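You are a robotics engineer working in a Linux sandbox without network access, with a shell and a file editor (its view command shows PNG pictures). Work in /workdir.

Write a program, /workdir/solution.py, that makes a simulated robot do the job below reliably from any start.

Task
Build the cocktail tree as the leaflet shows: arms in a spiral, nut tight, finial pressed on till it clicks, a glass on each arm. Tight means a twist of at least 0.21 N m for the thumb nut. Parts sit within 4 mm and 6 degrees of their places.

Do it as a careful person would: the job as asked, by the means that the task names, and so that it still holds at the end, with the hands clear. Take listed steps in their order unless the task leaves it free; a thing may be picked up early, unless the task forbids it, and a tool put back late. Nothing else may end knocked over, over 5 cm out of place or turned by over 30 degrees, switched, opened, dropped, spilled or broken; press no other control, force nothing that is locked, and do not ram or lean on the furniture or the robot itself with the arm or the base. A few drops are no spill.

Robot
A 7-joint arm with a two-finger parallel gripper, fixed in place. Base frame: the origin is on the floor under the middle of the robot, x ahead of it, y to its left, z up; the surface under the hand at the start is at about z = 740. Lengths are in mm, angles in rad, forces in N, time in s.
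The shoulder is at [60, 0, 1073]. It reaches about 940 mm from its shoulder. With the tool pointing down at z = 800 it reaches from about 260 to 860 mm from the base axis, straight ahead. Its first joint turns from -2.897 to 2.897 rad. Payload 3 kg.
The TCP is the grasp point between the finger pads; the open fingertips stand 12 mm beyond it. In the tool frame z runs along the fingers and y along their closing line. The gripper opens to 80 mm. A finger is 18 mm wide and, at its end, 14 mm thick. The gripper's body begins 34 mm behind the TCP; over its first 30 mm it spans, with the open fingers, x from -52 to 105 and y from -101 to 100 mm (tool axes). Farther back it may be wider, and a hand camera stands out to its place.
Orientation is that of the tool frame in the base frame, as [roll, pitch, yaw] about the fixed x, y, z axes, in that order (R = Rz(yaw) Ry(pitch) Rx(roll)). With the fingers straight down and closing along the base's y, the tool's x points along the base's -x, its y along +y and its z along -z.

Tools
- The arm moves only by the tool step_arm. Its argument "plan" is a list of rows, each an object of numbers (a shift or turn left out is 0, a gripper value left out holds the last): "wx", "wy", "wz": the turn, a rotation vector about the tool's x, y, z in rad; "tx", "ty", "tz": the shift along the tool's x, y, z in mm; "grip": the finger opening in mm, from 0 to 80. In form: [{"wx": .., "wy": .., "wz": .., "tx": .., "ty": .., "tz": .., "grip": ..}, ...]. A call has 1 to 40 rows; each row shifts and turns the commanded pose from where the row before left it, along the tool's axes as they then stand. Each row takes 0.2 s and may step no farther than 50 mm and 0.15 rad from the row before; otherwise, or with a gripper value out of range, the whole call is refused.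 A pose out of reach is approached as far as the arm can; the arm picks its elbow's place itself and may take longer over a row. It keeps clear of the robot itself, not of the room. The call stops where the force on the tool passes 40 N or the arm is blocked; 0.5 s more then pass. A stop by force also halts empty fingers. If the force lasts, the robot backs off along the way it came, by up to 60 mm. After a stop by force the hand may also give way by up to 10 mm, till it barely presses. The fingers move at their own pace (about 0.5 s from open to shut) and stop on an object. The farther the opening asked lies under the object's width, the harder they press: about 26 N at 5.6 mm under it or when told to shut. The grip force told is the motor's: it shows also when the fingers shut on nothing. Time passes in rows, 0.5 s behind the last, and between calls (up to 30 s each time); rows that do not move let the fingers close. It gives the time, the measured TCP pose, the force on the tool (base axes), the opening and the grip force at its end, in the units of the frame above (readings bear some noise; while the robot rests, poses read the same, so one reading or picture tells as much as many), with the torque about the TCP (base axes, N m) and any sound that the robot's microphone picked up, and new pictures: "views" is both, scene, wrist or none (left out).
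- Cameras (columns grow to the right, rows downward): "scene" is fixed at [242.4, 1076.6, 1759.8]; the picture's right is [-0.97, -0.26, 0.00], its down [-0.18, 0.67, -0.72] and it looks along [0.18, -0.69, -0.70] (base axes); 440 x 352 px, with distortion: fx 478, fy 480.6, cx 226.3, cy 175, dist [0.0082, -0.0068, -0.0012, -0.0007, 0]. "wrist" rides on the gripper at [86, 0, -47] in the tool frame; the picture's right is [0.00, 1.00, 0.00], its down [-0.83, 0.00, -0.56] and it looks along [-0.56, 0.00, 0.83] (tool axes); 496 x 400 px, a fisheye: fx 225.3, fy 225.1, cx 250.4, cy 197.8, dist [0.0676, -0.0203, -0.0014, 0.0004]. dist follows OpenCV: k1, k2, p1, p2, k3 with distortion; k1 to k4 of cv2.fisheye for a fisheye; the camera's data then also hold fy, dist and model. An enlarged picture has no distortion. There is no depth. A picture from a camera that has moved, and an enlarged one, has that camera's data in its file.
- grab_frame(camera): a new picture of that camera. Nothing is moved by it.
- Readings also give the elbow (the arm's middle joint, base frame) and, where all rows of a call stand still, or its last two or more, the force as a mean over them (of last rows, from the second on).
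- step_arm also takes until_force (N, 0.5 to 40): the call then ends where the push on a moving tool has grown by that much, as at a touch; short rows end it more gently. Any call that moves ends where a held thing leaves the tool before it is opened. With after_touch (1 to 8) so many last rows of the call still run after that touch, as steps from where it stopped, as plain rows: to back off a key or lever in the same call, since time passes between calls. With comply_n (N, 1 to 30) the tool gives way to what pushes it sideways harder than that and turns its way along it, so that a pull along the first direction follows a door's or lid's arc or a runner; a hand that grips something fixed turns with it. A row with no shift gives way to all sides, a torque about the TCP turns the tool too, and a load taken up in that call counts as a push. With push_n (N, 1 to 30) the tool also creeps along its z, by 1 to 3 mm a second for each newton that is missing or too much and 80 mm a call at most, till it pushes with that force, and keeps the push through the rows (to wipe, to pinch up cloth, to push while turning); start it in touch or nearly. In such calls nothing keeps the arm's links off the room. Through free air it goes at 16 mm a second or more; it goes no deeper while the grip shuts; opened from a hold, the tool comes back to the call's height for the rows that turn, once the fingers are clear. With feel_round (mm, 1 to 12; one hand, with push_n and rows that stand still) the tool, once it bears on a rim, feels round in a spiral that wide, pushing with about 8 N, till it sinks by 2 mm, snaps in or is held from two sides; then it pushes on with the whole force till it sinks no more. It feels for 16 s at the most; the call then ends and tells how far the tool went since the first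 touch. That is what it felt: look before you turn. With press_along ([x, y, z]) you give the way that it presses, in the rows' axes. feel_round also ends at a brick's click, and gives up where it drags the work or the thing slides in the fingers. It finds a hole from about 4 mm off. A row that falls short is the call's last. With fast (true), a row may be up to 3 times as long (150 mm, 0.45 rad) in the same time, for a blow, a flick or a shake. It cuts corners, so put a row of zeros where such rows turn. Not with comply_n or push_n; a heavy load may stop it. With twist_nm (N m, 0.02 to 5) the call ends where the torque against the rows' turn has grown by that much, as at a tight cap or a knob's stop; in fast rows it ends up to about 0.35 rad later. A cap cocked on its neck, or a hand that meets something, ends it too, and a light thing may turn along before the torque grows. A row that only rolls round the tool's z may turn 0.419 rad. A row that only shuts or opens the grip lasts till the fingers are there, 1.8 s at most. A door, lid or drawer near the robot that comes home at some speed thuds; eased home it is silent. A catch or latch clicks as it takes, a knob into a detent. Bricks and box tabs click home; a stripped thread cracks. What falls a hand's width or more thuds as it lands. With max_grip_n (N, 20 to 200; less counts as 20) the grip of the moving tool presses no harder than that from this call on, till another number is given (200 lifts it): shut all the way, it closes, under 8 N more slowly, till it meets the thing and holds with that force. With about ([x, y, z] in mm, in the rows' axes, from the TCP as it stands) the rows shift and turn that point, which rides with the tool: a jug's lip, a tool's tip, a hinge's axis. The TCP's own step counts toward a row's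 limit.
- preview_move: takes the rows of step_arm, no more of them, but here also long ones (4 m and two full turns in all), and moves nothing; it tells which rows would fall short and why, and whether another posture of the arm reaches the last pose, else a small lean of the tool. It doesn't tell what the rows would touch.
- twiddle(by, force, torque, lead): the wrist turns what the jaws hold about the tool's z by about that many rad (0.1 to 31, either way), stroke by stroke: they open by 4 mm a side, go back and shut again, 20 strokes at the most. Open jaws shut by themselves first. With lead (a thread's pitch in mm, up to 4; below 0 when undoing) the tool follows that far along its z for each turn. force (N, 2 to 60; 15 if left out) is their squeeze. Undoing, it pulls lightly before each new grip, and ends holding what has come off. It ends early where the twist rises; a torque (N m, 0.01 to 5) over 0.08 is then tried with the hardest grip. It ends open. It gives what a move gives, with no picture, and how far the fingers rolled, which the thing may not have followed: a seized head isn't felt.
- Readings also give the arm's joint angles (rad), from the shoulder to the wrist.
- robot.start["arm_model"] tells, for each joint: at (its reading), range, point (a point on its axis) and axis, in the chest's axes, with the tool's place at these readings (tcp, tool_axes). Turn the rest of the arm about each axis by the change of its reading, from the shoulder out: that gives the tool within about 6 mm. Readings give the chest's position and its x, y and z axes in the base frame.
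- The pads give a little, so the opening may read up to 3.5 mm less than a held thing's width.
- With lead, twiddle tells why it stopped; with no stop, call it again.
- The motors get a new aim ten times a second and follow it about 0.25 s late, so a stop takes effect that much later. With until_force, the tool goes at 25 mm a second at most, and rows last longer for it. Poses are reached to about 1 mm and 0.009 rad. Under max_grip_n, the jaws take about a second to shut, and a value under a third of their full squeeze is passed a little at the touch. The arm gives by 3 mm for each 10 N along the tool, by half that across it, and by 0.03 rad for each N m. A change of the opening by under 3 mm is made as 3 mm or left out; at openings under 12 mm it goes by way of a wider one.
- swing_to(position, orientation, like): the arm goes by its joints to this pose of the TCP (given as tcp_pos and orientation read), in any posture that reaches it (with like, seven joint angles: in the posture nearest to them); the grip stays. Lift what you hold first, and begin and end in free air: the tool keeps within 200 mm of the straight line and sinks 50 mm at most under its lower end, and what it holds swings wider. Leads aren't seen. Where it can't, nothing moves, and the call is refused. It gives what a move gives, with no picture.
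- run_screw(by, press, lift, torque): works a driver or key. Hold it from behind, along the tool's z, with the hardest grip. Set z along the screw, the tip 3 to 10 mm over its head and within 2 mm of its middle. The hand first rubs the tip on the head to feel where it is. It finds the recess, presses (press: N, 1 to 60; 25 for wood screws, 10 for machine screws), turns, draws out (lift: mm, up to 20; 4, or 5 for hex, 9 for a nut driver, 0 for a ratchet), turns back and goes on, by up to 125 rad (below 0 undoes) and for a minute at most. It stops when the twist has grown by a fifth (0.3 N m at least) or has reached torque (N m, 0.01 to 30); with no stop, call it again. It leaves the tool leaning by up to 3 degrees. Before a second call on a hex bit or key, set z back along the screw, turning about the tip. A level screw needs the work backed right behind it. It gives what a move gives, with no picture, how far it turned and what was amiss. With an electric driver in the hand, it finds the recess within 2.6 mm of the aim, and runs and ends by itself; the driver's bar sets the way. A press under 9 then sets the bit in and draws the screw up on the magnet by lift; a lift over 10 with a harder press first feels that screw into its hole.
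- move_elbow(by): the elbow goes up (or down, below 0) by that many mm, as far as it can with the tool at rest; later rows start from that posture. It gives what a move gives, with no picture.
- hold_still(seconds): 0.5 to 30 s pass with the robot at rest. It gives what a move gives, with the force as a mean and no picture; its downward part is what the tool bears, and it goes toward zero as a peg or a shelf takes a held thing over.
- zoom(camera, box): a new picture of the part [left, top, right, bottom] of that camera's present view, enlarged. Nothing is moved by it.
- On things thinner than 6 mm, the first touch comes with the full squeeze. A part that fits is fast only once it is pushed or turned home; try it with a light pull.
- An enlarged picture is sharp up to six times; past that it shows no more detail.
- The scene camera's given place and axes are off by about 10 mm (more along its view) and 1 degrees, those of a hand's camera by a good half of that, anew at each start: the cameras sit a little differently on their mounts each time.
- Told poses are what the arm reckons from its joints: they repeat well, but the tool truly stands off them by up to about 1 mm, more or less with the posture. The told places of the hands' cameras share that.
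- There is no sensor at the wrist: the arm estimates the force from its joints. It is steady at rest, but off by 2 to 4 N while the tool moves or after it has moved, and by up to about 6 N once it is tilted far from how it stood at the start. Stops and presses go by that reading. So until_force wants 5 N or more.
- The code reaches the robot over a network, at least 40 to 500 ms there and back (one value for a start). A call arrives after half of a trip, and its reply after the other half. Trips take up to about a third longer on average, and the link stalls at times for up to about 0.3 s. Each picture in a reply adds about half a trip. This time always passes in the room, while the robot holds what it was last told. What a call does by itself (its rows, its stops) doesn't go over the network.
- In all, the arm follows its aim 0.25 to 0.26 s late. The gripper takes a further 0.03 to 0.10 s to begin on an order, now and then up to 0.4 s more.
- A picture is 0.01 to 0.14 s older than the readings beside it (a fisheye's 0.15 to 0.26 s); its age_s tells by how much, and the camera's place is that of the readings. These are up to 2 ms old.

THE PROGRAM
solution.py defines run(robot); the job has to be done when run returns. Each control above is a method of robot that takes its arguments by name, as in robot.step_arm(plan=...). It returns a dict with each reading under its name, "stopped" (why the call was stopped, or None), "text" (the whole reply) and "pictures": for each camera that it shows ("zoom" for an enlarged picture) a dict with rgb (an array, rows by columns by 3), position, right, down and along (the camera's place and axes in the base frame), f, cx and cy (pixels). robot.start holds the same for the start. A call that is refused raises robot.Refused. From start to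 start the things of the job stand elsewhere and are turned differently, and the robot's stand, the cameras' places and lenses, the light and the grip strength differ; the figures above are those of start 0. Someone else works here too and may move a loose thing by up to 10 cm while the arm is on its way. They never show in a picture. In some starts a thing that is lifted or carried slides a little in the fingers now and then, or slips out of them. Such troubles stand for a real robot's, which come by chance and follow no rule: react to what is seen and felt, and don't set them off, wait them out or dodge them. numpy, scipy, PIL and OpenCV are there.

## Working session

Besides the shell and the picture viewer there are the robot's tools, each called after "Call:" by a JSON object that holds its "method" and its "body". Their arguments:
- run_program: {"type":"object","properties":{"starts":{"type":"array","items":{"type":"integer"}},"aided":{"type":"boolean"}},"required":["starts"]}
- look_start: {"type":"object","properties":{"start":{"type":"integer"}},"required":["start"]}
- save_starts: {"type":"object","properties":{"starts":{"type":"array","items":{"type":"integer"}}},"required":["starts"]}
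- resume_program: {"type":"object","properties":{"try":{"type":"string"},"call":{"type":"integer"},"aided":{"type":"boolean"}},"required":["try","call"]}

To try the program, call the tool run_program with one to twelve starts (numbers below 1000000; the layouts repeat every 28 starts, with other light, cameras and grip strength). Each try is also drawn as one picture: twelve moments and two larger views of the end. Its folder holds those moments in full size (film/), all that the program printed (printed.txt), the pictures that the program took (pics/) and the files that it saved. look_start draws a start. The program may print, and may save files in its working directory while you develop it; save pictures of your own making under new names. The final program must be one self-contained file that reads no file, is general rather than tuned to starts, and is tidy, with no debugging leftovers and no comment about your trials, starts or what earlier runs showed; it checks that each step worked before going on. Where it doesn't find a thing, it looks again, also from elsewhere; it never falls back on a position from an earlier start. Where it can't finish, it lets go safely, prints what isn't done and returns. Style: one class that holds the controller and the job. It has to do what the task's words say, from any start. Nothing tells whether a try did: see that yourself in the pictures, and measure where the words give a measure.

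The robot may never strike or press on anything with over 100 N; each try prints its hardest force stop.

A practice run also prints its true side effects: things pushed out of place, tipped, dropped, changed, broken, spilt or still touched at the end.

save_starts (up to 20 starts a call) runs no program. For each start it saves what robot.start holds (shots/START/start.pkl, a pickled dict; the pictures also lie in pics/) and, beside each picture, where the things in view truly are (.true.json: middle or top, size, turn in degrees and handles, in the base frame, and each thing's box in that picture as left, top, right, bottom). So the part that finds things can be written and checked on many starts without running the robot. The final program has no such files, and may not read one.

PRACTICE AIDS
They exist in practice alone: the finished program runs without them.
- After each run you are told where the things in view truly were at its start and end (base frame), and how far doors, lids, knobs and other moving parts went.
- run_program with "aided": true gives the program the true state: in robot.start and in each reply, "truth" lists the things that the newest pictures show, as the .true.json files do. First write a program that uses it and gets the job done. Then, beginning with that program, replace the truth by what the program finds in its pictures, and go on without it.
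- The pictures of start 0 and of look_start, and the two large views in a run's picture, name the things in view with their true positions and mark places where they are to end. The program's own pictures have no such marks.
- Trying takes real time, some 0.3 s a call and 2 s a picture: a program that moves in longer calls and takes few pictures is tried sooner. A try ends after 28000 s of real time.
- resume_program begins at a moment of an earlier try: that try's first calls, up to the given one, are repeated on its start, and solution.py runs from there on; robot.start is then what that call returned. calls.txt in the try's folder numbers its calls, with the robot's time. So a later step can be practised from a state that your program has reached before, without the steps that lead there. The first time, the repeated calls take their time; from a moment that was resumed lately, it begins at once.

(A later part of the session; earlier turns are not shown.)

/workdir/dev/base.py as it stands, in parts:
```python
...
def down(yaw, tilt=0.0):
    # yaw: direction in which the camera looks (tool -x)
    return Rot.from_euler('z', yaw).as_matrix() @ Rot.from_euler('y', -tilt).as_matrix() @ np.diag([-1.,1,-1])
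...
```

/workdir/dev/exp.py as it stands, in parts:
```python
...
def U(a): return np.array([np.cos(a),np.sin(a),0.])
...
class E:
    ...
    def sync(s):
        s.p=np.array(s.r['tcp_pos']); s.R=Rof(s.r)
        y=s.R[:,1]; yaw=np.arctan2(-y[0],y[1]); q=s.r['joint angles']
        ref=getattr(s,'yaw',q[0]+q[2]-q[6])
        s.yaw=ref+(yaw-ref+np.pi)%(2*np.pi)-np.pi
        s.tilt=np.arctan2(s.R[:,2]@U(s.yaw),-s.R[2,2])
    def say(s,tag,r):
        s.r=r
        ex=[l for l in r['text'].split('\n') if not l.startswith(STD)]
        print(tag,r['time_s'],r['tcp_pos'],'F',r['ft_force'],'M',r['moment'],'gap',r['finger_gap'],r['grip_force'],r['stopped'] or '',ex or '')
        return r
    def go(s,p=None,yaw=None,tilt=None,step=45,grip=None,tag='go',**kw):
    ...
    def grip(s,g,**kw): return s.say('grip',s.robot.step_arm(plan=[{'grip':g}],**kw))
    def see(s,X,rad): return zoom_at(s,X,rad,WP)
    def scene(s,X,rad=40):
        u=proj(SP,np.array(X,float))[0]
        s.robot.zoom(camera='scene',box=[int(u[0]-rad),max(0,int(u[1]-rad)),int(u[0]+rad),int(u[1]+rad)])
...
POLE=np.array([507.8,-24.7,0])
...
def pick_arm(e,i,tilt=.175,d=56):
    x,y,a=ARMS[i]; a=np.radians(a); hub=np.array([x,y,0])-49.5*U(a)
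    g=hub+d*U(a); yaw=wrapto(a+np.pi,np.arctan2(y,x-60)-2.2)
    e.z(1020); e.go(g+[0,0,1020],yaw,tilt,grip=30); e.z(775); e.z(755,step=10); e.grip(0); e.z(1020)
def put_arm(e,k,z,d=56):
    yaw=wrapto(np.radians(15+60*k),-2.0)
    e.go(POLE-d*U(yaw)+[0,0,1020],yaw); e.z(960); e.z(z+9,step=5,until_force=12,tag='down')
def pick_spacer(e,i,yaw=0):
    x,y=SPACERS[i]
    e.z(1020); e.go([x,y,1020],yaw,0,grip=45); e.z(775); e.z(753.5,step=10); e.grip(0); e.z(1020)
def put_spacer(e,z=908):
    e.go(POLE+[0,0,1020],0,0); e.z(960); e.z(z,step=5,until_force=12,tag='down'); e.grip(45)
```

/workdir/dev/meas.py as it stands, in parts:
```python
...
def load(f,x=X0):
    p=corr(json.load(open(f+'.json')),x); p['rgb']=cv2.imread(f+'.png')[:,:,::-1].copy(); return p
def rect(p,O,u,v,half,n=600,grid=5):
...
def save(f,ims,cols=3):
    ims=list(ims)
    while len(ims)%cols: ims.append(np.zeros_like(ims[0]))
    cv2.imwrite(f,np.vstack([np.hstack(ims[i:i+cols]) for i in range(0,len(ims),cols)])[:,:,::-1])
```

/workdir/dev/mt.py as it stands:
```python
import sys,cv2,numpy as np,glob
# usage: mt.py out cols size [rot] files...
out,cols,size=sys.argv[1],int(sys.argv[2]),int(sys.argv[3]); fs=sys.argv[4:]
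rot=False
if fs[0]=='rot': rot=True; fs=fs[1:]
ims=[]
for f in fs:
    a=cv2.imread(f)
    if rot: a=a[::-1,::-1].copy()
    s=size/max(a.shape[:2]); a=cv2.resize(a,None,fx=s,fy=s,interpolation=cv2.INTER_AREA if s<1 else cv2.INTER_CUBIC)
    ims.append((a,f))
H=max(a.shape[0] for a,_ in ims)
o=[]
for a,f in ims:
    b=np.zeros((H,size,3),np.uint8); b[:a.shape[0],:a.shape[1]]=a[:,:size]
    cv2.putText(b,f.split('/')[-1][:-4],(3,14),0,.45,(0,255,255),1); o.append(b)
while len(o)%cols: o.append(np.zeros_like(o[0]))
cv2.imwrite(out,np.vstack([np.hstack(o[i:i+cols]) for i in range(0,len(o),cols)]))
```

View /workdir/v/a.png

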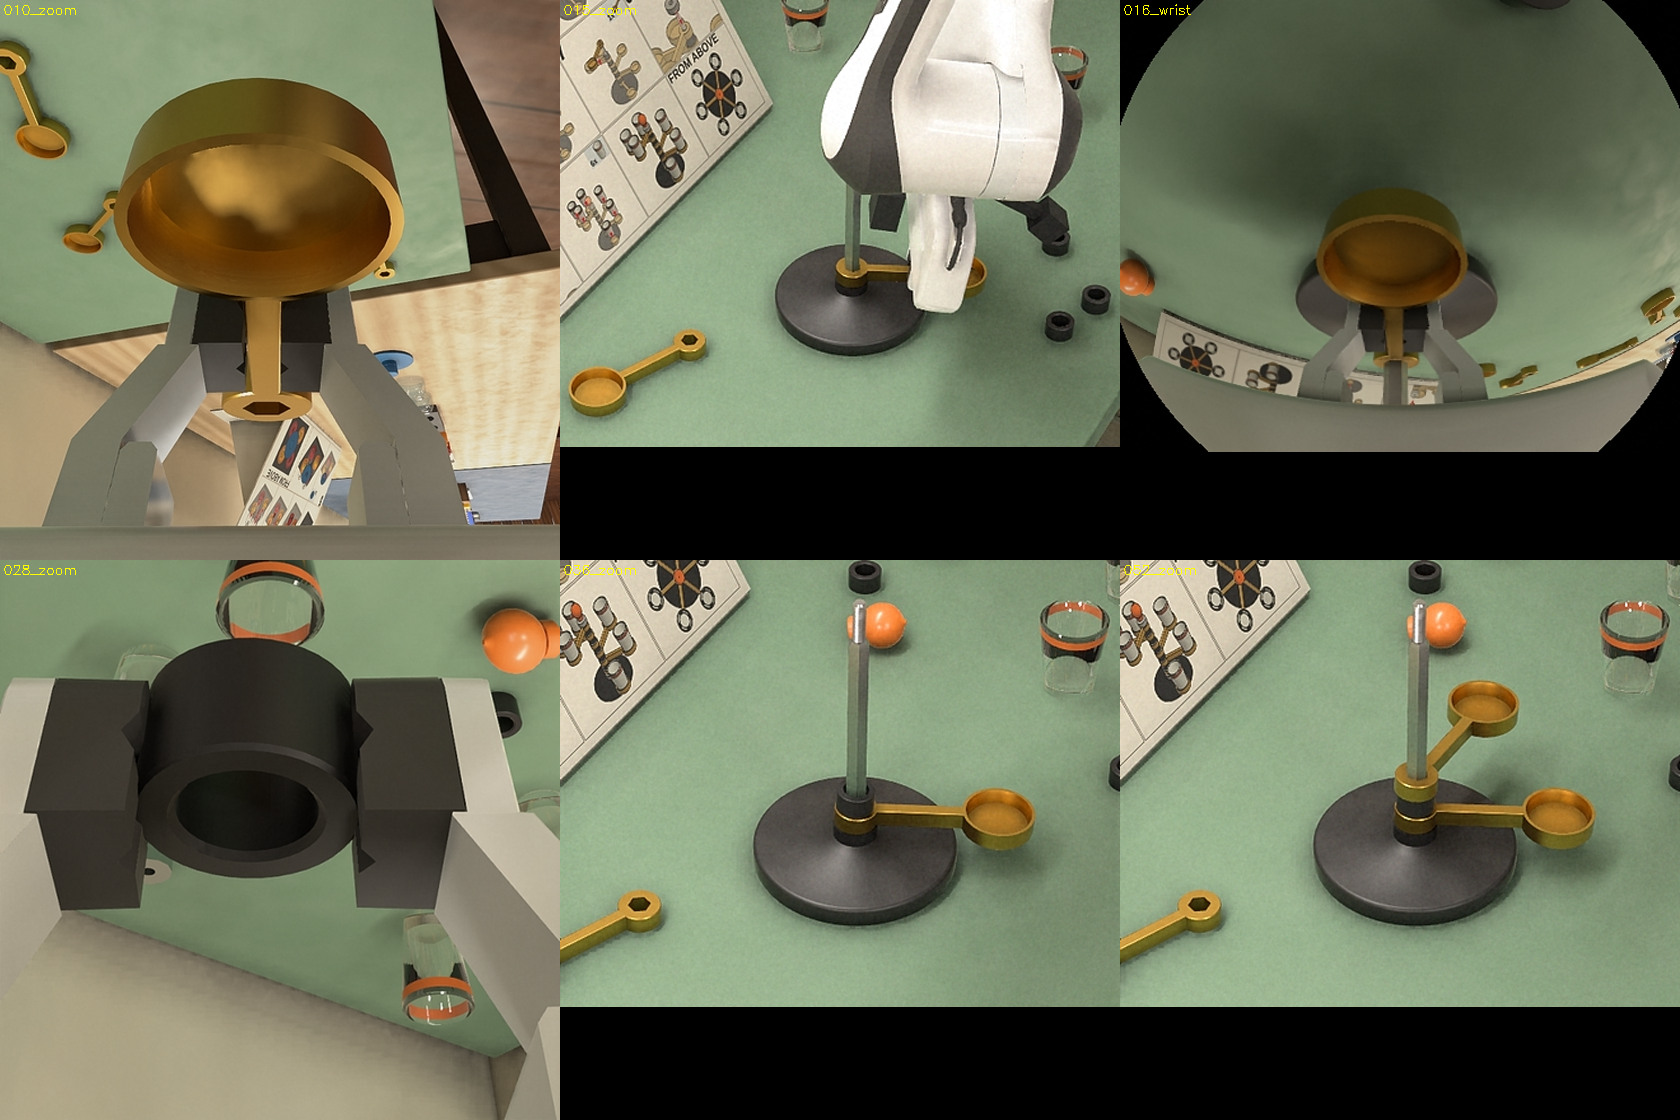

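```bash
cd /workdir; cat > t.py <<'E'
exec(open('dev/meas.py').read())
ims=[]
for s in range(20):
    t={}
    for c in('scene','wrist'):
        for th in json.load(open(f'shots/{s}/pics/000_{c}.true.json'))['things']:
            t[(th['name'],tuple(th['centre']))]=th
    o={}
    for (n,c),th in t.items(): o.setdefault(n.split()[-1],[]).append(int(np.hypot(c[0]-60,c[1])))
    G=np.array([c for n,c in t if 'glass' in n]);S=np.array([c for n,c in t if 'spacer' in n])
    dg=np.linalg.norm(G[:,None,:2]-G[None,:,:2],axis=2)+np.eye(len(G))*1e4
    print(s,{k:(min(v),sorted(v)[-2:]) for k,v in o.items()},'gg',int(dg.min()),'sg',int(np.linalg.norm(G[:,None,:2]-S[None,:,:2],axis=2).min()))
    if s<12:
        d=pickle.load(open(f'shots/{s}/start.pkl','rb')); p=d['pictures']['scene']
        im=rect(p,[350,200,740],[1,0,0],[0,1,0],850,450,grid=200)
        k=450/1700
        cv2.circle(im,(int(225-290*k),int(225+200*k)),int(800*k),(255,255,255),1)
        ims.append(im)
save('v/a.png',ims,4)
d=pickle.load(open(f'shots/4/start.pkl','rb')); print(d['arm_model'])
E
python3 t.py
```

```text
0 {'arm': (337, [721, 732]), 'glass': (419, [703, 793]), 'spacer': (258, [600, 638])} gg 108 sg 70
1 {'arm': (418, [715, 869]), 'glass': (517, [642, 788]), 'spacer': (325, [484, 496])} gg 87 sg 87
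2 {'arm': (405, [714, 832]), 'glass': (434, [599, 746]), 'spacer': (310, [495, 556])} gg 118 sg 63
3 {'arm': (499, [812, 841]), 'glass': (416, [636, 701]), 'spacer': (293, [371, 403])} gg 106 sg 96
4 {'arm': (465, [708, 797]), 'glass': (295, [535, 740]), 'spacer': (429, [495, 542])} gg 103 sg 60
5 {'arm': (495, [776, 866]), 'glass': (429, [630, 719]), 'spacer': (364, [504, 514])} gg 80 sg 96
6 {'arm': (311, [698, 792]), 'glass': (299, [577, 674]), 'spacer': (253, [470, 524])} gg 97 sg 78
7 {'arm': (349, [611, 670]), 'glass': (307, [470, 500]), 'spacer': (284, [516, 531])} gg 84 sg 66
8 {'arm': (456, [726, 736]), 'glass': (367, [649, 720]), 'spacer': (362, [533, 641])} gg 124 sg 88
9 {'arm': (392, [704, 833]), 'glass': (345, [538, 686]), 'spacer': (255, [627, 646])} gg 88 sg 96
10 {'arm': (441, [784, 797]), 'glass': (360, [543, 567]), 'spacer': (345, [425, 440])} gg 113 sg 66
11 {'arm': (419, [749, 856]), 'glass': (447, [606, 715]), 'spacer': (327, [538, 622])} gg 132 sg 74
12 {'arm': (445, [773, 784]), 'glass': (434, [654, 656]), 'spacer': (334, [523, 622])} gg 82 sg 75
13 {'arm': (348, [705, 772]), 'glass': (323, [507, 575]), 'spacer': (234, [427, 597])} gg 77 sg 65
14 {'arm': (468, [698, 849]), 'glass': (337, [602, 610]), 'spacer': (300, [538, 752])} gg 156 sg 63
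15 {'arm': (394, [706, 749]), 'glass': (530, [695, 732]), 'spacer': (374, [452, 463])} gg 141 sg 120
16 {'arm': (408, [781, 814]), 'glass': (396, [597, 602]), 'spacer': (299, [450, 606])} gg 139 sg 69
17 {'arm': (414, [715, 879]), 'glass': (406, [601, 676]), 'spacer': (436, [676, 734])} gg 100 sg 60
18 {'arm': (423, [631, 787]), 'glass': (342, [621, 686]), 'spacer': (403, [478, 524])} gg 111 sg 84
19 {'arm': (412, [713, 803]), 'glass': (288, [465, 646]), 'spacer': (270, [459, 596])} gg 98 sg 75
{'at': [1.28962, -0.50039, 0.2337, 2.70142, 0.13875, 0.93445, 1.4104], 'range': [[-2.86234, 2.86234], [-1.72788, 1.72788], [-2.86234, 2.86234], [0.10472, 3.03687], [-2.86234, 2.86234], [-0.57596, 3.12414], [-3.64774, 2.07694]], 'point': [[60.0, 0.0, 0.0], [60.0, 0.0, 0.0], [17.9, -145.7, 277.2], [19.1, -72.7, 315.8], [64.1, 281.9, 153.0], [64.1, 281.9, 153.0], [77.9, 368.7, 45.9]], 'axis': [[0.0, 0.0, 1.0], [-0.9607, 0.2775, 0.0], [-0.1332, -0.461, 0.8774], [-0.991, 0.0747, -0.1111], [0.1266, 0.7938, -0.5949], [-0.9875, 0.1575, 0.0001], [-0.0002, -0.0008, -1.0]], 'slides': [False, False, False, False, False, False, False], 'tcp': [77.9, 368.6, -54.1], 'tool_axes': [[-1.0, -0.0023, 0.0002], [-0.0023, 1.0, -0.0008], [-0.0002, -0.0008, -1.0]]}
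```

View /workdir/v/a.png

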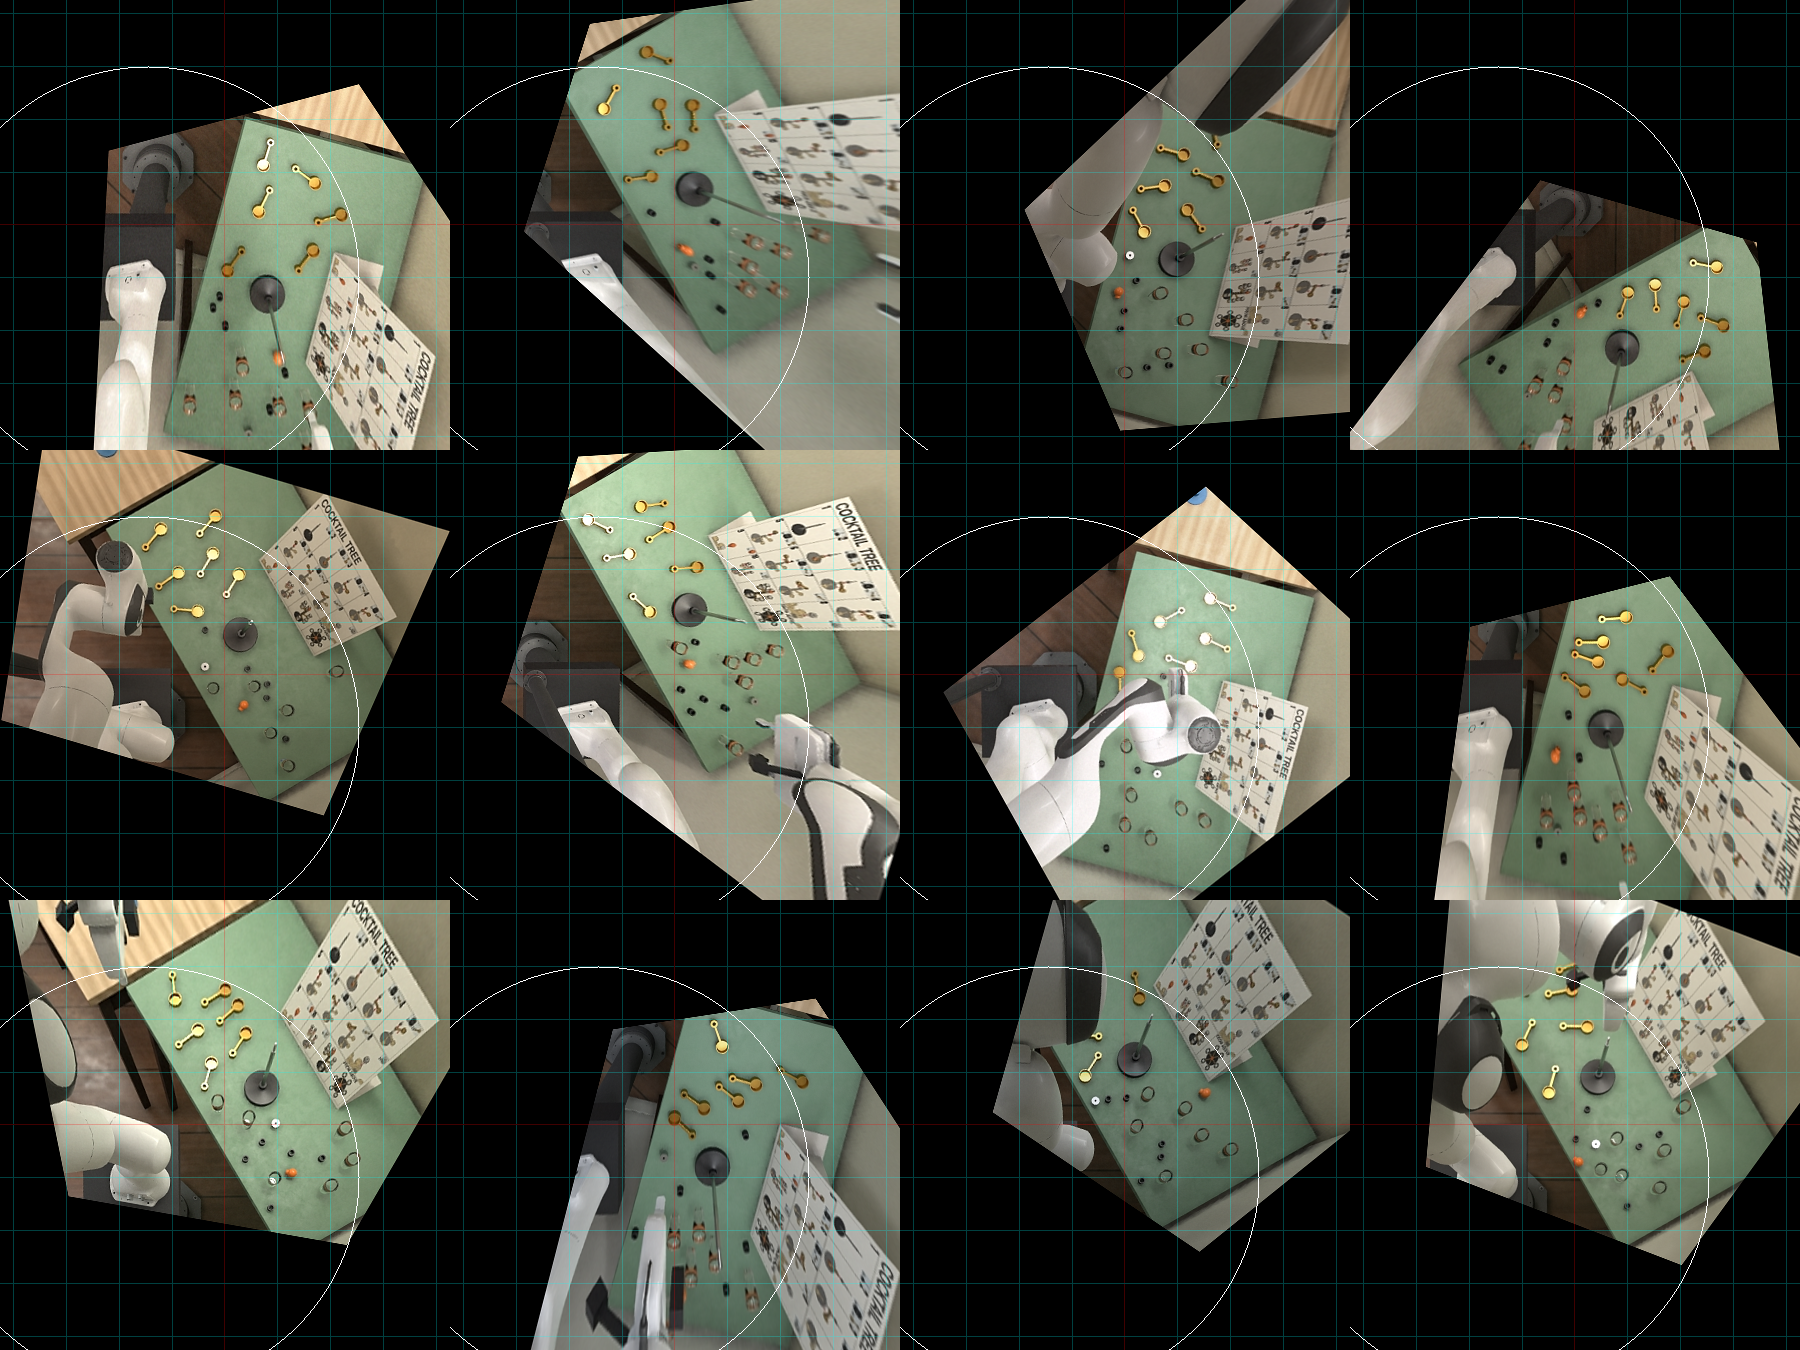

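```bash
cd /workdir; cat > t.py <<'E'
exec(open('dev/meas.py').read())
for s in range(20):
    t={}
    for c in('scene','wrist'):
        for th in json.load(open(f'shots/{s}/pics/000_{c}.true.json'))['things']:
            t[(th['name'],tuple(th['centre']))]=th
    for (n,c),th in t.items():
        if 'arm' in n:
            a=np.radians(th['yaw']); u=np.array([np.cos(a),np.sin(a)]); p=np.array(c[:2])-[60,0]
            r=lambda d:int(np.linalg.norm(p+d*u))
            if r(6)>780: print(s,c[:2],'hub',r(-49.5),'grasp',r(6),'cup',r(40),'bar-radial',int((th['yaw']-np.degrees(np.arctan2(p[1],p[0]))+180)%360-180), 'from base',int(np.hypot(*c[:2])))
E
python3 t.py
cat dev/base.py dev/exp.py > solution.py; cat >> solution.py <<'E'
def run(robot):
    e=E(robot)
    e.z(1080)
    def pv(p,R):
        t=e.R.T@(np.array(p)-e.p); w=Rot.from_matrix(e.R.T@R).as_rotvec()
        print(p,robot.preview_move(plan=[dict(tx=t[0],ty=t[1],tz=t[2],wx=w[0],wy=w[1],wz=w[2])])['text'])
    az=0.9
    e.go([60+600*np.cos(az),600*np.sin(az),1000],az+np.pi); print(e.r['joint angles'])
    for tilt in (0,-.4,-.6,-.8):
        pv((np.array([60,0,755])+920*U(az)).round(),down(az+np.pi,tilt))
    pv((np.array([60,0,755])+920*U(az)).round(),down(az+np.pi-.6,-.8))
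    pv((np.array([60,0,755])+920*U(az)).round(),down(az+np.pi+.45,-.8))
    pv((np.array([60,0,755])+920*U(az)).round(),down(az+np.pi+.7,-.8))
    e.go([450,100,1050],0.25,0)
    for z in (755,900,1020): pv([200,30,z],e.R)
    for y in (3.6,3.9,4.0,4.1,4.2,4.3):
        e.go(yaw=y); print(y,e.r['joint angles'],e.r['orientation'],e.r['elbow'])
    e.go(yaw=0.25); print(e.r['joint angles'])
    e.say('elbow',robot.move_elbow(by=100)); print(e.r['joint angles'],e.r['elbow']); e.sync()
    e.say('swing',robot.swing_to(position=list(e.p),orientation=e.r['orientation'],like=[.25,-.4,0,2.5,0,1,0])); print(e.r['joint angles']); e.sync()
    for y in (-1.6,-1.9,-2.0,-2.1,-2.2):
        e.go(yaw=y); print(y,e.r['joint angles'],e.r['orientation'],e.r['elbow'])
    e.say('swing',robot.swing_to(position=list(e.p),orientation=[np.pi,0,0.25],like=[.25,-.4,0,2.5,0,1,-3.1])); print(e.r['joint angles']); e.sync()
    e.say('swing',robot.swing_to(position=[400,-300,1050],orientation=[np.pi,0,np.pi],like=[-.7,-.4,0,2.5,0,1,-.7])); print(e.r['joint angles']); e.sync()
E
```

```text
1 (280.0, 841.0) hub 864 grasp 870 cup 875 bar-radial 82 from base 886
2 (681.0, 555.0) hub 810 grasp 835 cup 852 bar-radial 62 from base 878
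3 (854.0, 46.0) hub 747 grasp 801 cup 834 bar-radial -13 from base 855
3 (884.0, -169.0) hub 792 grasp 847 cup 880 bar-radial -8 from base 900
3 (817.0, -296.0) hub 778 grasp 817 cup 841 bar-radial 44 from base 868
4 (307.0, 758.0) hub 751 grasp 802 cup 834 bar-radial -22 from base 817
5 (273.0, 840.0) hub 886 grasp 864 cup 852 bar-radial 112 from base 883
5 (309.0, 736.0) hub 739 grasp 781 cup 808 bar-radial -39 from base 798
6 (709.0, 455.0) hub 819 grasp 789 cup 772 bar-radial 120 from base 842
9 (804.0, 375.0) hub 805 grasp 836 cup 856 bar-radial -54 from base 887
10 (52.0, 797.0) hub 836 grasp 792 cup 765 bar-radial 142 from base 798
10 (200.0, 767.0) hub 735 grasp 785 cup 815 bar-radial -26 from base 792
11 (329.0, 813.0) hub 824 grasp 860 cup 883 bar-radial -48 from base 877
12 (809.0, -233.0) hub 734 grasp 790 cup 824 bar-radial 2 from base 841
14 (841.0, 333.0) hub 815 grasp 853 cup 877 bar-radial 45 from base 904
16 (124.0, 779.0) hub 786 grasp 781 cup 779 bar-radial -94 from base 788
16 (366.0, 755.0) hub 791 grasp 817 cup 834 bar-radial 61 from base 839
17 (473.0, 776.0) hub 906 grasp 875 cup 857 bar-radial 123 from base 908
18 (811.0, 236.0) hub 754 grasp 791 cup 814 bar-radial -47 from base 844
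19 (747.0, 417.0) hub 830 grasp 800 cup 783 bar-radial 120 from base 855
```

Call:
{"method": "run_program", "body": {"starts": [0]}}

```text
start 0: the program ran to its end; ended at 65 s after 29 calls; force stops 0; side effects: none; picture: runs/008_start0/film.png
truly, at the start (base frame, mm): tree arm middle [506.0, 488.0, 746.0], turned -107.0 degrees; banded shooter glass middle [408.0, -235.0, 768.0], turned 66.0 degrees; tree spacer middle [352.0, -143.0, 747.0], turned -42.0 degrees; tree arm middle [495.0, 315.0, 746.0], turned -116.0 degrees; banded shooter glass middle [647.0, -388.0, 768.0], turned -94.0 degrees; tree spacer middle [307.0, -76.0, 747.0], turned 42.0 degrees; tree arm middle [384.0, 93.0, 746.0], turned -125.0 degrees; banded shooter glass middle [384.0, -351.0, 768.0], turned 40.0 degrees; tree spacer middle [331.0, -35.0, 747.0], turned 144.0 degrees; tree arm middle [654.0, 409.0, 746.0], turned -37.0 degrees; banded shooter glass middle [539.0, -375.0, 768.0], turned 145.0 degrees; tree spacer middle [516.0, -447.0, 747.0], turned 134.0 degrees; tree arm middle [746.0, 257.0, 746.0], turned 17.0 degrees; banded shooter glass middle [643.0, -538.0, 768.0], turned -81.0 degrees; tree spacer middle [573.0, -313.0, 747.0], turned 126.0 degrees; tree arm middle [655.0, 105.0, 746.0], turned 52.0 degrees
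truly, at the end (base frame, mm): tree arm middle [506.0, 488.0, 746.0], turned -107.0 degrees; banded shooter glass middle [408.0, -235.0, 768.0], turned 66.0 degrees; tree spacer middle [352.0, -143.0, 747.0], turned -42.0 degrees; tree arm middle [495.0, 315.0, 746.0], turned -116.0 degrees; banded shooter glass middle [647.0, -388.0, 768.0], turned -94.0 degrees; tree spacer middle [307.0, -76.0, 747.0], turned 42.0 degrees; tree arm middle [384.0, 93.0, 746.0], turned -125.0 degrees; banded shooter glass middle [384.0, -351.0, 768.0], turned 40.0 degrees; tree spacer middle [331.0, -35.0, 747.0], turned 144.0 degrees; tree arm middle [654.0, 409.0, 746.0], turned -37.0 degrees; banded shooter glass middle [539.0, -375.0, 768.0], turned 145.0 degrees; tree spacer middle [516.0, -447.0, 747.0], turned 134.0 degrees; tree arm middle [746.0, 257.0, 746.0], turned 17.0 degrees; banded shooter glass middle [643.0, -538.0, 768.0], turned -81.0 degrees; tree spacer middle [573.0, -313.0, 747.0], turned 126.0 degrees; tree arm middle [655.0, 105.0, 746.0], turned 52.0 degrees
02.9, 1382.0]
go 29.4 [450.1, 100.1, 1050.5] F [-0.3, 0.7, -0.7] M [-0.12, -0.24, 0.1] gap 80.1 0.1  
4.0 [0.911, -0.515, -0.623, 2.546, -0.34, 1.052, -3.473] [3.139, 0.003, 0.857] [39.0, -105.8, 1381.0]
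go 30.6 [450.3, 99.7, 1050.8] F [-0.3, -0.3, -1.1] M [-0.25, -0.24, 0.02] gap 80.1 0.1  
4.1 [0.929, -0.522, -0.641, 2.545, -0.353, 1.058, -3.566] [3.14, 0.002, 0.958] [40.0, -110.2, 1380.0]
go 31.8 [450.0, 99.2, 1050.8] F [0.6, 0.3, -0.4] M [-0.16, -0.24, 0.0] gap 80.1 0.0  
4.2 [1.023, -0.56, -0.724, 2.541, -0.414, 1.079, -3.616] [3.14, 0.003, 1.059] [46.1, -127.1, 1374.1]
go 33.0 [450.7, 99.4, 1050.7] F [0.4, -0.4, -1.7] M [-0.11, -0.16, 0.04] gap 80.1 0.0  
4.3 [1.15, -0.625, -0.834, 2.531, -0.508, 1.117, -3.643] [3.138, 0.003, 1.161] [59.1, -152.0, 1361.9]
go 40.4 [450.5, 99.3, 1051.3] F [0.8, 1.0, -1.6] M [-0.14, -0.18, 0.07] gap 80.1 0.0  
[0.417, -0.424, -0.161, 2.557, -0.079, 1.005, 0.065]
elbow 41.8 [450.5, 99.3, 1051.4] F [0.8, 1.0, -1.6] M [-0.14, -0.18, 0.07] gap 80.1 0.0  ['out of reach, approached as far as the arm can: row 1']
[0.419, -0.426, -0.162, 2.557, -0.08, 1.005, 0.059] [13.9, -35.1, 1394.0]
swing 43.2 [450.5, 99.2, 1051.2] F [1.5, 0.3, -1.6] M [-0.11, -0.25, 0.02] gap 80.1 0.0  
[0.264, -0.419, -0.016, 2.559, -0.007, 1.002, 0.002]
go 47.2 [450.6, 99.5, 1051.9] F [0.0, 2.5, 1.0] M [-0.39, -0.19, 0.08] gap 80.1 0.0  
-1.6 [-0.052, -0.436, 0.288, 2.553, 0.145, 1.016, 1.735] [-3.14, -0.002, 1.538] [-1.1, 27.1, 1392.9]
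go 48.9 [450.2, 99.0, 1051.0] F [-0.4, 1.5, -0.5] M [-0.24, -0.12, -0.05] gap 80.1 0.0  
-1.9 [-0.106, -0.443, 0.339, 2.553, 0.169, 1.018, 2.016] [-3.138, 0.0, 1.237] [-2.0, 34.1, 1391.9]
go 50.0 [450.6, 99.2, 1051.9] F [0.4, 1.7, 0.1] M [-0.18, -0.2, -0.06] gap 80.1 0.0  
-2.0 [-0.206, -0.461, 0.431, 2.55, 0.222, 1.028, 2.073] [-3.14, 0.0, 1.138] [-5.0, 49.1, 1388.8]
go 51.3 [450.4, 99.4, 1051.6] F [1.7, 1.1, 1.0] M [-0.13, 0.07, 0.08] gap 80.1 0.1  
-2.1 [-0.422, -0.52, 0.634, 2.545, 0.34, 1.058, 2.073] [3.142, 0.004, 1.042] [-10.1, 84.9, 1380.0]
go 52.5 [450.2, 98.9, 1051.0] F [-1.7, 1.8, -1.3] M [-0.23, -0.44, 0.07] gap 80.1 0.2  
-2.2 [-0.604, -0.599, 0.792, 2.536, 0.466, 1.103, 2.072] [-3.14, 0.002, 0.939] [-13.9, 122.0, 1366.9]
swing 60.6 [450.9, 99.2, 1050.8] F [-0.5, 2.5, -0.5] M [-0.34, -0.4, -0.06] gap 80.1 0.1  
[0.307, -0.419, -0.054, 2.557, -0.028, 1.002, -3.122]
swing 65.1 [399.7, -300.1, 1049.8] F [0.1, 2.0, 0.1] M [-0.27, -0.37, -0.01] gap 80.1 0.0  
[-0.552, -0.262, -0.166, 2.412, -0.047, 0.986, -0.684]
```

```bash
cd /workdir; head -22 $(ls -d runs/* | tail -1)/printed.txt | cut -c1-250
```

```text
go 1.0 [544.6, -65.8, 1080.3] F [-0.7, 1.3, -1.1] M [-0.27, -0.18, 0.08] gap 80.1 0.1  
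go 8.4 [432.3, 469.4, 999.8] F [-1.1, 1.2, -0.3] M [-0.39, -0.35, -0.03] gap 80.1 0.1  
[0.745, 0.229, 0.164, 1.963, -0.044, 0.956, -3.11]
[632. 721. 755.] would fall short: row 1 (row 1: the arm is stretched; short by 141.0 mm and 0.0 rad; no clear posture reaches the last pose from here)
[632. 721. 755.] would fall short: row 1 (row 1: the arm is stretched; short by 73.0 mm and 0.07 rad; no clear posture reaches the last pose from here)
[632. 721. 755.] would fall short: row 1 (row 1: the arm is stretched; short by 46.0 mm and 0.07 rad; no clear posture reaches the last pose from here)
[632. 721. 755.] would fall short: row 1 (row 1: the arm is stretched; short by 33.0 mm and 0.07 rad; no clear posture reaches the last pose from here)
[632. 721. 755.] would fall short: row 1 (row 1: the arm is stretched; short by 44.0 mm and 0.105 rad; no clear posture reaches the last pose from here)
[632. 721. 755.] would fall short: row 1 (row 1: joint 7 at its end (1 is at the shoulder); short by 41.0 mm and 0.087 rad; no clear posture reaches the last pose from here)
[632. 721. 755.] would fall short: row 1 (row 1: joint 2, 7 at its end (1 is at the shoulder); short by 68.0 mm and 0.175 rad; no clear posture reaches the last pose from here)
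go 18.9 [450.3, 99.2, 1051.6] F [-1.4, 0.9, -0.1] M [-0.21, -0.3, -0.08] gap 80.1 0.1  
[200, 30, 755] would fall short: row 1 (row 1: the arm would meet the robot's body; short by 195.0 mm and 0.0 rad; no clear posture reaches the last pose from here)
[200, 30, 900] would fall short: row 1 (row 1: the arm would meet the robot's body; short by 115.0 mm and 0.0 rad; no clear posture reaches the last pose from here)
[200, 30, 1020] would fall short: row 1 (row 1: the arm would meet the robot's body; short by 59.0 mm and 0.0 rad; no clear posture reaches the last pose from here; it does with the tool turned by [-0.454, 0.262, 0.0] rad about the base axes)
go 26.5 [450.3, 99.5, 1051.1] F [0.0, -0.1, -1.5] M [-0.05, -0.17, 0.0] gap 80.1 0.1  
3.6 [0.84, -0.492, -0.559, 2.548, -0.295, 1.042, -3.117] [-3.141, 0.002, 0.465] [34.0, -93.9, 1385.1]
go 28.1 [450.1, 100.0, 1050.6] F [0.5, 0.9, -1.0] M [-0.05, -0.18, 0.15] gap 80.1 0.0  
3.9 [0.894, -0.508, -0.607, 2.546, -0.328, 1.051, -3.388] [3.139, 0.004, 0.765] [36.7, -102.9, 1382.0]
go 29.4 [450.1, 100.1, 1050.5] F [-0.3, 0.7, -0.7] M [-0.12, -0.24, 0.1] gap 80.1 0.1  
4.0 [0.911, -0.515, -0.623, 2.546, -0.34, 1.052, -3.473] [3.139, 0.003, 0.857] [39.0, -105.8, 1381.0]
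go 30.6 [450.3, 99.7, 1050.8] F [-0.3, -0.3, -1.1] M [-0.25, -0.24, 0.02] gap 80.1 0.1  
4.1 [0.929, -0.522, -0.641, 2.545, -0.353, 1.058, -3.566] [3.14, 0.002, 0.958] [40.0, -110.2, 1380.0]
```

```bash
cd /workdir; cat dev/base.py dev/exp.py > solution.py; cat >> solution.py <<'E'
def run(robot):
    e=E(robot)
    def look(X,rad,yaw,dist,tilt=0.0,ang=0.45):
        R=down(yaw,tilt)
        p=np.array(X)-R@(np.array([86,0,-47])+dist*np.array([-np.sin(ang),0,np.cos(ang)]))
        e.go(p,yaw,tilt); e.see(X,rad)
    yaws=[-1.2,-1.2,1.5,-1.48,1.25]
    for k in range(6):
        pick_arm(e,k); put_arm(e,k,771+26*k); e.grip(25); e.z(1020)
        if k<5:
            pick_spacer(e,k,yaws[k]); put_spacer(e); e.z(1020)
    e.scene([508,-24,850],50)
    e.go([437,-470,1020],-1.2,0,grip=60)
    look([437,-525,750],22,-1.2,160,0,0.15); look([437,-525,750],22,-1.2,150,0,0.7)
    e.go([437,-525,830]); e.z(753.5,step=20); e.grip(0); e.z(1020); e.see(e.p+e.R@[0,0,5],22)
    e.go(POLE+[0,0,1020],0,0); e.z(965); e.see(e.p+e.R@[0,0,15],30)
E
```

```text
(no output)
```

Call:
{"method": "run_program", "body": {"starts": [0]}}

```text
start 0: the program ran to its end; ended at 320 s after 135 calls; force stops 0; side effects: none; picture: runs/009_start0/film.png
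truly, at the start (base frame, mm): tree arm middle [506.0, 488.0, 746.0], turned -107.0 degrees; banded shooter glass middle [408.0, -235.0, 768.0], turned 66.0 degrees; tree spacer middle [352.0, -143.0, 747.0], turned -42.0 degrees; tree arm middle [495.0, 315.0, 746.0], turned -116.0 degrees; banded shooter glass middle [647.0, -388.0, 768.0], turned -94.0 degrees; tree spacer middle [307.0, -76.0, 747.0], turned 42.0 degrees; tree arm middle [384.0, 93.0, 746.0], turned -125.0 degrees; banded shooter glass middle [384.0, -351.0, 768.0], turned 40.0 degrees; tree spacer middle [331.0, -35.0, 747.0], turned 144.0 degrees; tree arm middle [654.0, 409.0, 746.0], turned -37.0 degrees; banded shooter glass middle [539.0, -375.0, 768.0], turned 145.0 degrees; tree spacer middle [516.0, -447.0, 747.0], turned 134.0 degrees; tree arm middle [746.0, 257.0, 746.0], turned 17.0 degrees; banded shooter glass middle [643.0, -538.0, 768.0], turned -81.0 degrees; tree spacer middle [573.0, -313.0, 747.0], turned 126.0 degrees; tree arm middle [655.0, 105.0, 746.0], turned 52.0 degrees
truly, at the end (base frame, mm): tree arm middle [544.0, -60.0, 814.0], turned -45.0 degrees; banded shooter glass middle [408.0, -235.0, 768.0], turned 66.0 degrees; tree spacer middle [508.0, -25.0, 829.0], turned -110.0 degrees; tree arm middle [494.0, 312.0, 746.0], turned -116.0 degrees; banded shooter glass middle [647.0, -388.0, 768.0], turned -94.0 degrees; tree spacer middle [508.0, -24.0, 803.0], turned 112.0 degrees; tree arm middle [460.0, -37.0, 776.0], turned -165.0 degrees; banded shooter glass middle [384.0, -351.0, 768.0], turned 40.0 degrees; tree spacer middle [509.0, -25.0, 789.0], turned -148.0 degrees; tree arm middle [521.0, 24.0, 867.0], turned 75.0 degrees; banded shooter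 glass middle [539.0, -375.0, 768.0], turned 145.0 degrees; tree spacer middle [508.0, -24.0, 882.0], turned 62.0 degrees; tree arm middle [475.0, 9.0, 902.0], turned 136.0 degrees; banded shooter glass middle [643.0, -538.0, 768.0], turned -81.0 degrees; tree spacer middle [508.0, -24.0, 856.0], turned -139.0 degrees; tree arm middle [557.0, -11.0, 840.0], turned 15.0 degrees
 25.1  
down 263.5 [508.8, -24.9, 909.3] F [1.4, 0.2, 0.0] M [-0.27, -0.38, -0.12] gap 23.0 26.4  
grip 264.9 [507.9, -25.0, 909.3] F [-0.3, 1.6, -1.2] M [-0.26, -0.3, -0.06] gap 45.1 0.1  
go 266.5 [508.0, -25.6, 1020.5] F [-0.3, 0.4, -0.1] M [-0.13, -0.05, -0.03] gap 45.1 0.1  
go 267.7 [507.9, -24.9, 1020.3] F [-0.6, 0.8, 0.5] M [-0.15, -0.07, -0.04] gap 45.1 0.1  
go 274.2 [752.5, 258.9, 1021.3] F [-0.1, 0.5, -0.4] M [-0.03, -0.29, 0.04] gap 30.0 0.2  
go 276.4 [752.8, 259.8, 777.1] F [-0.9, 0.6, -1.3] M [-0.09, -0.19, -0.08] gap 30.0 0.1  
go 277.9 [752.6, 259.4, 756.4] F [-0.1, 1.5, 0.5] M [-0.25, -0.24, 0.09] gap 30.0 0.0  
grip 279.3 [752.5, 259.8, 756.6] F [-0.2, 1.9, 0.9] M [-0.24, -0.25, 0.09] gap 7.3 26.6  
go 281.5 [752.1, 259.5, 1021.8] F [-0.4, 0.6, -2.3] M [-0.18, -0.28, 0.03] gap 7.3 26.2  
go 289.1 [468.7, 14.7, 1021.1] F [0.9, 1.3, -2.0] M [-0.37, -0.21, -0.03] gap 7.3 25.9  
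go 290.5 [468.2, 15.2, 961.1] F [1.3, 1.6, -1.3] M [-0.34, -0.19, -0.08] gap 7.3 25.9  
down 293.5 [468.8, 15.3, 913.3] F [0.0, 0.6, 3.8] M [-0.34, -0.32, -0.06] gap 7.3 26.1  
grip 295.3 [468.7, 15.4, 913.2] F [-0.1, 0.6, -0.3] M [-0.2, -0.18, -0.03] gap 25.2 0.1  
go 296.8 [467.9, 15.1, 1022.0] F [-0.7, 1.2, -1.8] M [-0.32, -0.38, 0.09] gap 25.2 0.0  
go 300.7 [437.5, -470.4, 1021.4] F [0.4, 1.2, -1.1] M [-0.29, -0.25, -0.12] gap 60.2 0.1  
go 301.9 [438.0, -472.9, 1016.2] F [-0.3, 0.5, -0.2] M [-0.11, -0.25, -0.02] gap 60.2 0.0  ['out of reach, approached as far as the arm can: row 1 (row 1: joint 1 at its end (1 is at the shoulder); short by 33.0 mm and 0.0 rad)']
zoom [218, 69, 283, 128] 6.89 times; it has an f, cx and cy of its own
go 304.2 [410.9, -405.2, 972.7] F [-0.7, 1.1, -1.7] M [-0.22, -0.25, 0.01] gap 60.2 0.0  
zoom [217, 188, 284, 255] 7.23 times; it has an f, cx and cy of its own
go 306.2 [415.4, -415.0, 985.3] F [-0.9, 1.2, -0.8] M [-0.25, -0.26, -0.15] gap 60.2 0.0  
go 308.0 [415.9, -415.3, 908.5] F [-0.1, 0.8, -0.6] M [-0.17, -0.2, 0.03] gap 60.2 0.0  
grip 309.4 [416.0, -415.1, 908.8] F [-0.2, 1.0, -0.6] M [-0.2, -0.19, 0.04] gap 0.0 17.6  
go 311.6 [415.4, -414.7, 1175.2] F [0.0, 1.3, -0.6] M [-0.26, -0.2, 0.14] gap 0.0 18.6  
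zoom [199, 247, 302, 340] 4.21 times; it has an f, cx and cy of its own
go 316.4 [486.0, 84.0, 1175.3] F [-0.1, 3.3, -0.9] M [-0.36, -0.1, -0.01] gap 0.0 17.8  
go 318.6 [486.0, 85.2, 1119.8] F [0.3, 0.2, -0.1] M [-0.15, -0.11, -0.03] gap 0.0 17.7  
zoom [186, 212, 315, 334] 3.36 times; it has an f, cx and cy of its own
```

```bash
cd /workdir; D=$(ls -d runs/* | tail -1); grep -E "^(down|grip)|heard" $D/printed.txt | cut -c1-150; tail -1 $D/calls.txt; python3 dev/mt.py v/a.png 3 500 $(ls $D/pics/*zoom.png)
```

```text
grip 9.2 [379.6, 87.7, 755.7] F [-1.2, 1.5, 0.5] M [-0.16, -0.45, 0.04] gap 7.3 25.9  
down 20.5 [453.3, -39.6, 869.1] F [0.3, 1.4, -0.3] M [-0.32, -0.18, -0.05] gap 0.0 19.9 stopped in row 19: the held thing left the tool; the commanded
grip 21.9 [453.2, -39.8, 869.0] F [0.2, 1.7, -0.5] M [-0.32, -0.22, -0.09] gap 24.9 0.0  
grip 35.5 [330.8, -35.3, 754.0] F [0.8, 0.8, -0.8] M [-0.36, 0.03, -0.12] gap 22.4 25.7  
down 45.4 [507.4, -25.2, 908.1] F [-0.5, 1.0, -0.9] M [-0.07, -0.32, -0.1] gap 22.4 26.3  
grip 46.8 [507.5, -25.0, 908.2] F [-0.7, 1.2, -0.7] M [-0.1, -0.33, -0.06] gap 45.4 0.0  ['heard: thud']
grip 57.4 [491.4, 309.5, 755.3] F [-0.7, 0.4, 0.4] M [-0.2, -0.32, -0.03] gap 7.3 26.3  
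down 72.4 [492.9, -79.9, 804.9] F [0.5, 0.5, 0.3] M [-0.2, -0.01, 0.06] gap 0.0 18.3  
grip 73.8 [493.4, -79.8, 805.2] F [0.9, 1.1, 0.1] M [-0.31, 0.06, 0.02] gap 24.9 0.1  
grip 87.8 [307.1, -76.7, 752.3] F [-2.4, 0.2, -0.3] M [-0.24, -0.29, 0.26] gap 22.4 26.3  
down 97.8 [507.7, -25.4, 906.8] F [0.4, 3.0, -0.1] M [-0.38, -0.21, 0.21] gap 22.4 26.0  
grip 99.3 [507.7, -25.4, 907.0] F [0.2, 2.8, 0.2] M [-0.39, -0.19, 0.18] gap 44.5 0.1  ['heard: thud']
grip 110.7 [504.0, 481.3, 755.0] F [-0.5, 0.6, -0.9] M [-0.04, -0.27, 0.14] gap 7.3 26.1  
down 125.5 [548.8, -65.7, 832.9] F [0.1, 1.5, -1.7] M [-0.23, -0.09, -0.02] gap 7.3 25.4  
grip 126.9 [548.9, -65.7, 833.0] F [0.7, 1.3, -1.1] M [-0.24, -0.09, -0.04] gap 25.2 0.0  
grip 138.2 [353.7, -145.0, 753.8] F [1.0, 1.8, 0.6] M [-0.24, -0.14, 0.0] gap 23.2 26.0  
down 148.7 [508.0, -25.9, 918.9] F [-4.9, 2.0, -0.8] M [-0.35, -0.43, 0.16] gap 23.2 26.1 stopped in row 11: the force on the tool changed by as much 
grip 150.5 [507.9, -26.0, 918.7] F [-0.2, 1.7, -1.1] M [-0.4, -0.38, 0.16] gap 45.1 0.1  
grip 166.7 [660.6, 109.6, 756.0] F [-0.8, 0.7, -0.3] M [-0.15, -0.46, 0.05] gap 7.3 25.8  
down 176.9 [561.7, -11.0, 908.3] F [0.0, 2.3, -2.3] M [-0.15, -0.33, 0.09] gap 7.3 26.0 stopped in row 13: the force on the tool changed by as much as
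grip 178.3 [561.7, -11.2, 908.2] F [-1.2, 1.8, -1.6] M [-0.14, -0.33, 0.04] gap 25.2 0.0  
grip 195.6 [572.1, -312.4, 753.5] F [-0.3, 0.9, -0.6] M [-0.22, -0.21, 0.08] gap 22.7 25.6  
down 205.8 [507.3, -24.2, 908.7] F [0.3, 0.9, 0.0] M [-0.16, -0.22, -0.03] gap 22.7 25.9  
grip 207.2 [507.2, -24.2, 908.8] F [0.2, 1.1, 0.0] M [-0.18, -0.22, -0.03] gap 44.5 0.1  
grip 220.4 [660.4, 405.6, 756.4] F [-1.1, 2.6, 0.3] M [-0.27, -0.33, 0.05] gap 7.3 26.4  
down 236.2 [522.5, 29.0, 884.5] F [0.7, -1.5, -2.5] M [-0.29, -0.08, 0.09] gap 7.3 26.4  
grip 237.6 [522.6, 29.3, 884.5] F [0.9, 1.2, -1.1] M [-0.29, -0.1, 0.05] gap 25.2 0.0  
grip 252.2 [516.2, -446.6, 753.6] F [0.2, 1.5, 0.8] M [-0.32, -0.34, 0.3] gap 23.0 26.2  
down 263.5 [508.8, -24.9, 909.3] F [1.4, 0.2, 0.0] M [-0.27, -0.38, -0.12] gap 23.0 26.4  
grip 264.9 [507.9, -25.0, 909.3] F [-0.3, 1.6, -1.2] M [-0.26, -0.3, -0.06] gap 45.1 0.1  
grip 279.3 [752.5, 259.8, 756.6] F [-0.2, 1.9, 0.9] M [-0.24, -0.25, 0.09] gap 7.3 26.6  
down 293.5 [468.8, 15.3, 913.3] F [0.0, 0.6, 3.8] M [-0.34, -0.32, -0.06] gap 7.3 26.1  
grip 295.3 [468.7, 15.4, 913.2] F [-0.1, 0.6, -0.3] M [-0.2, -0.18, -0.03] gap 25.2 0.1  
grip 309.4 [416.0, -415.1, 908.8] F [-0.2, 1.0, -0.6] M [-0.2, -0.19, 0.04] gap 0.0 17.6  
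135 319.1 s zoom
```

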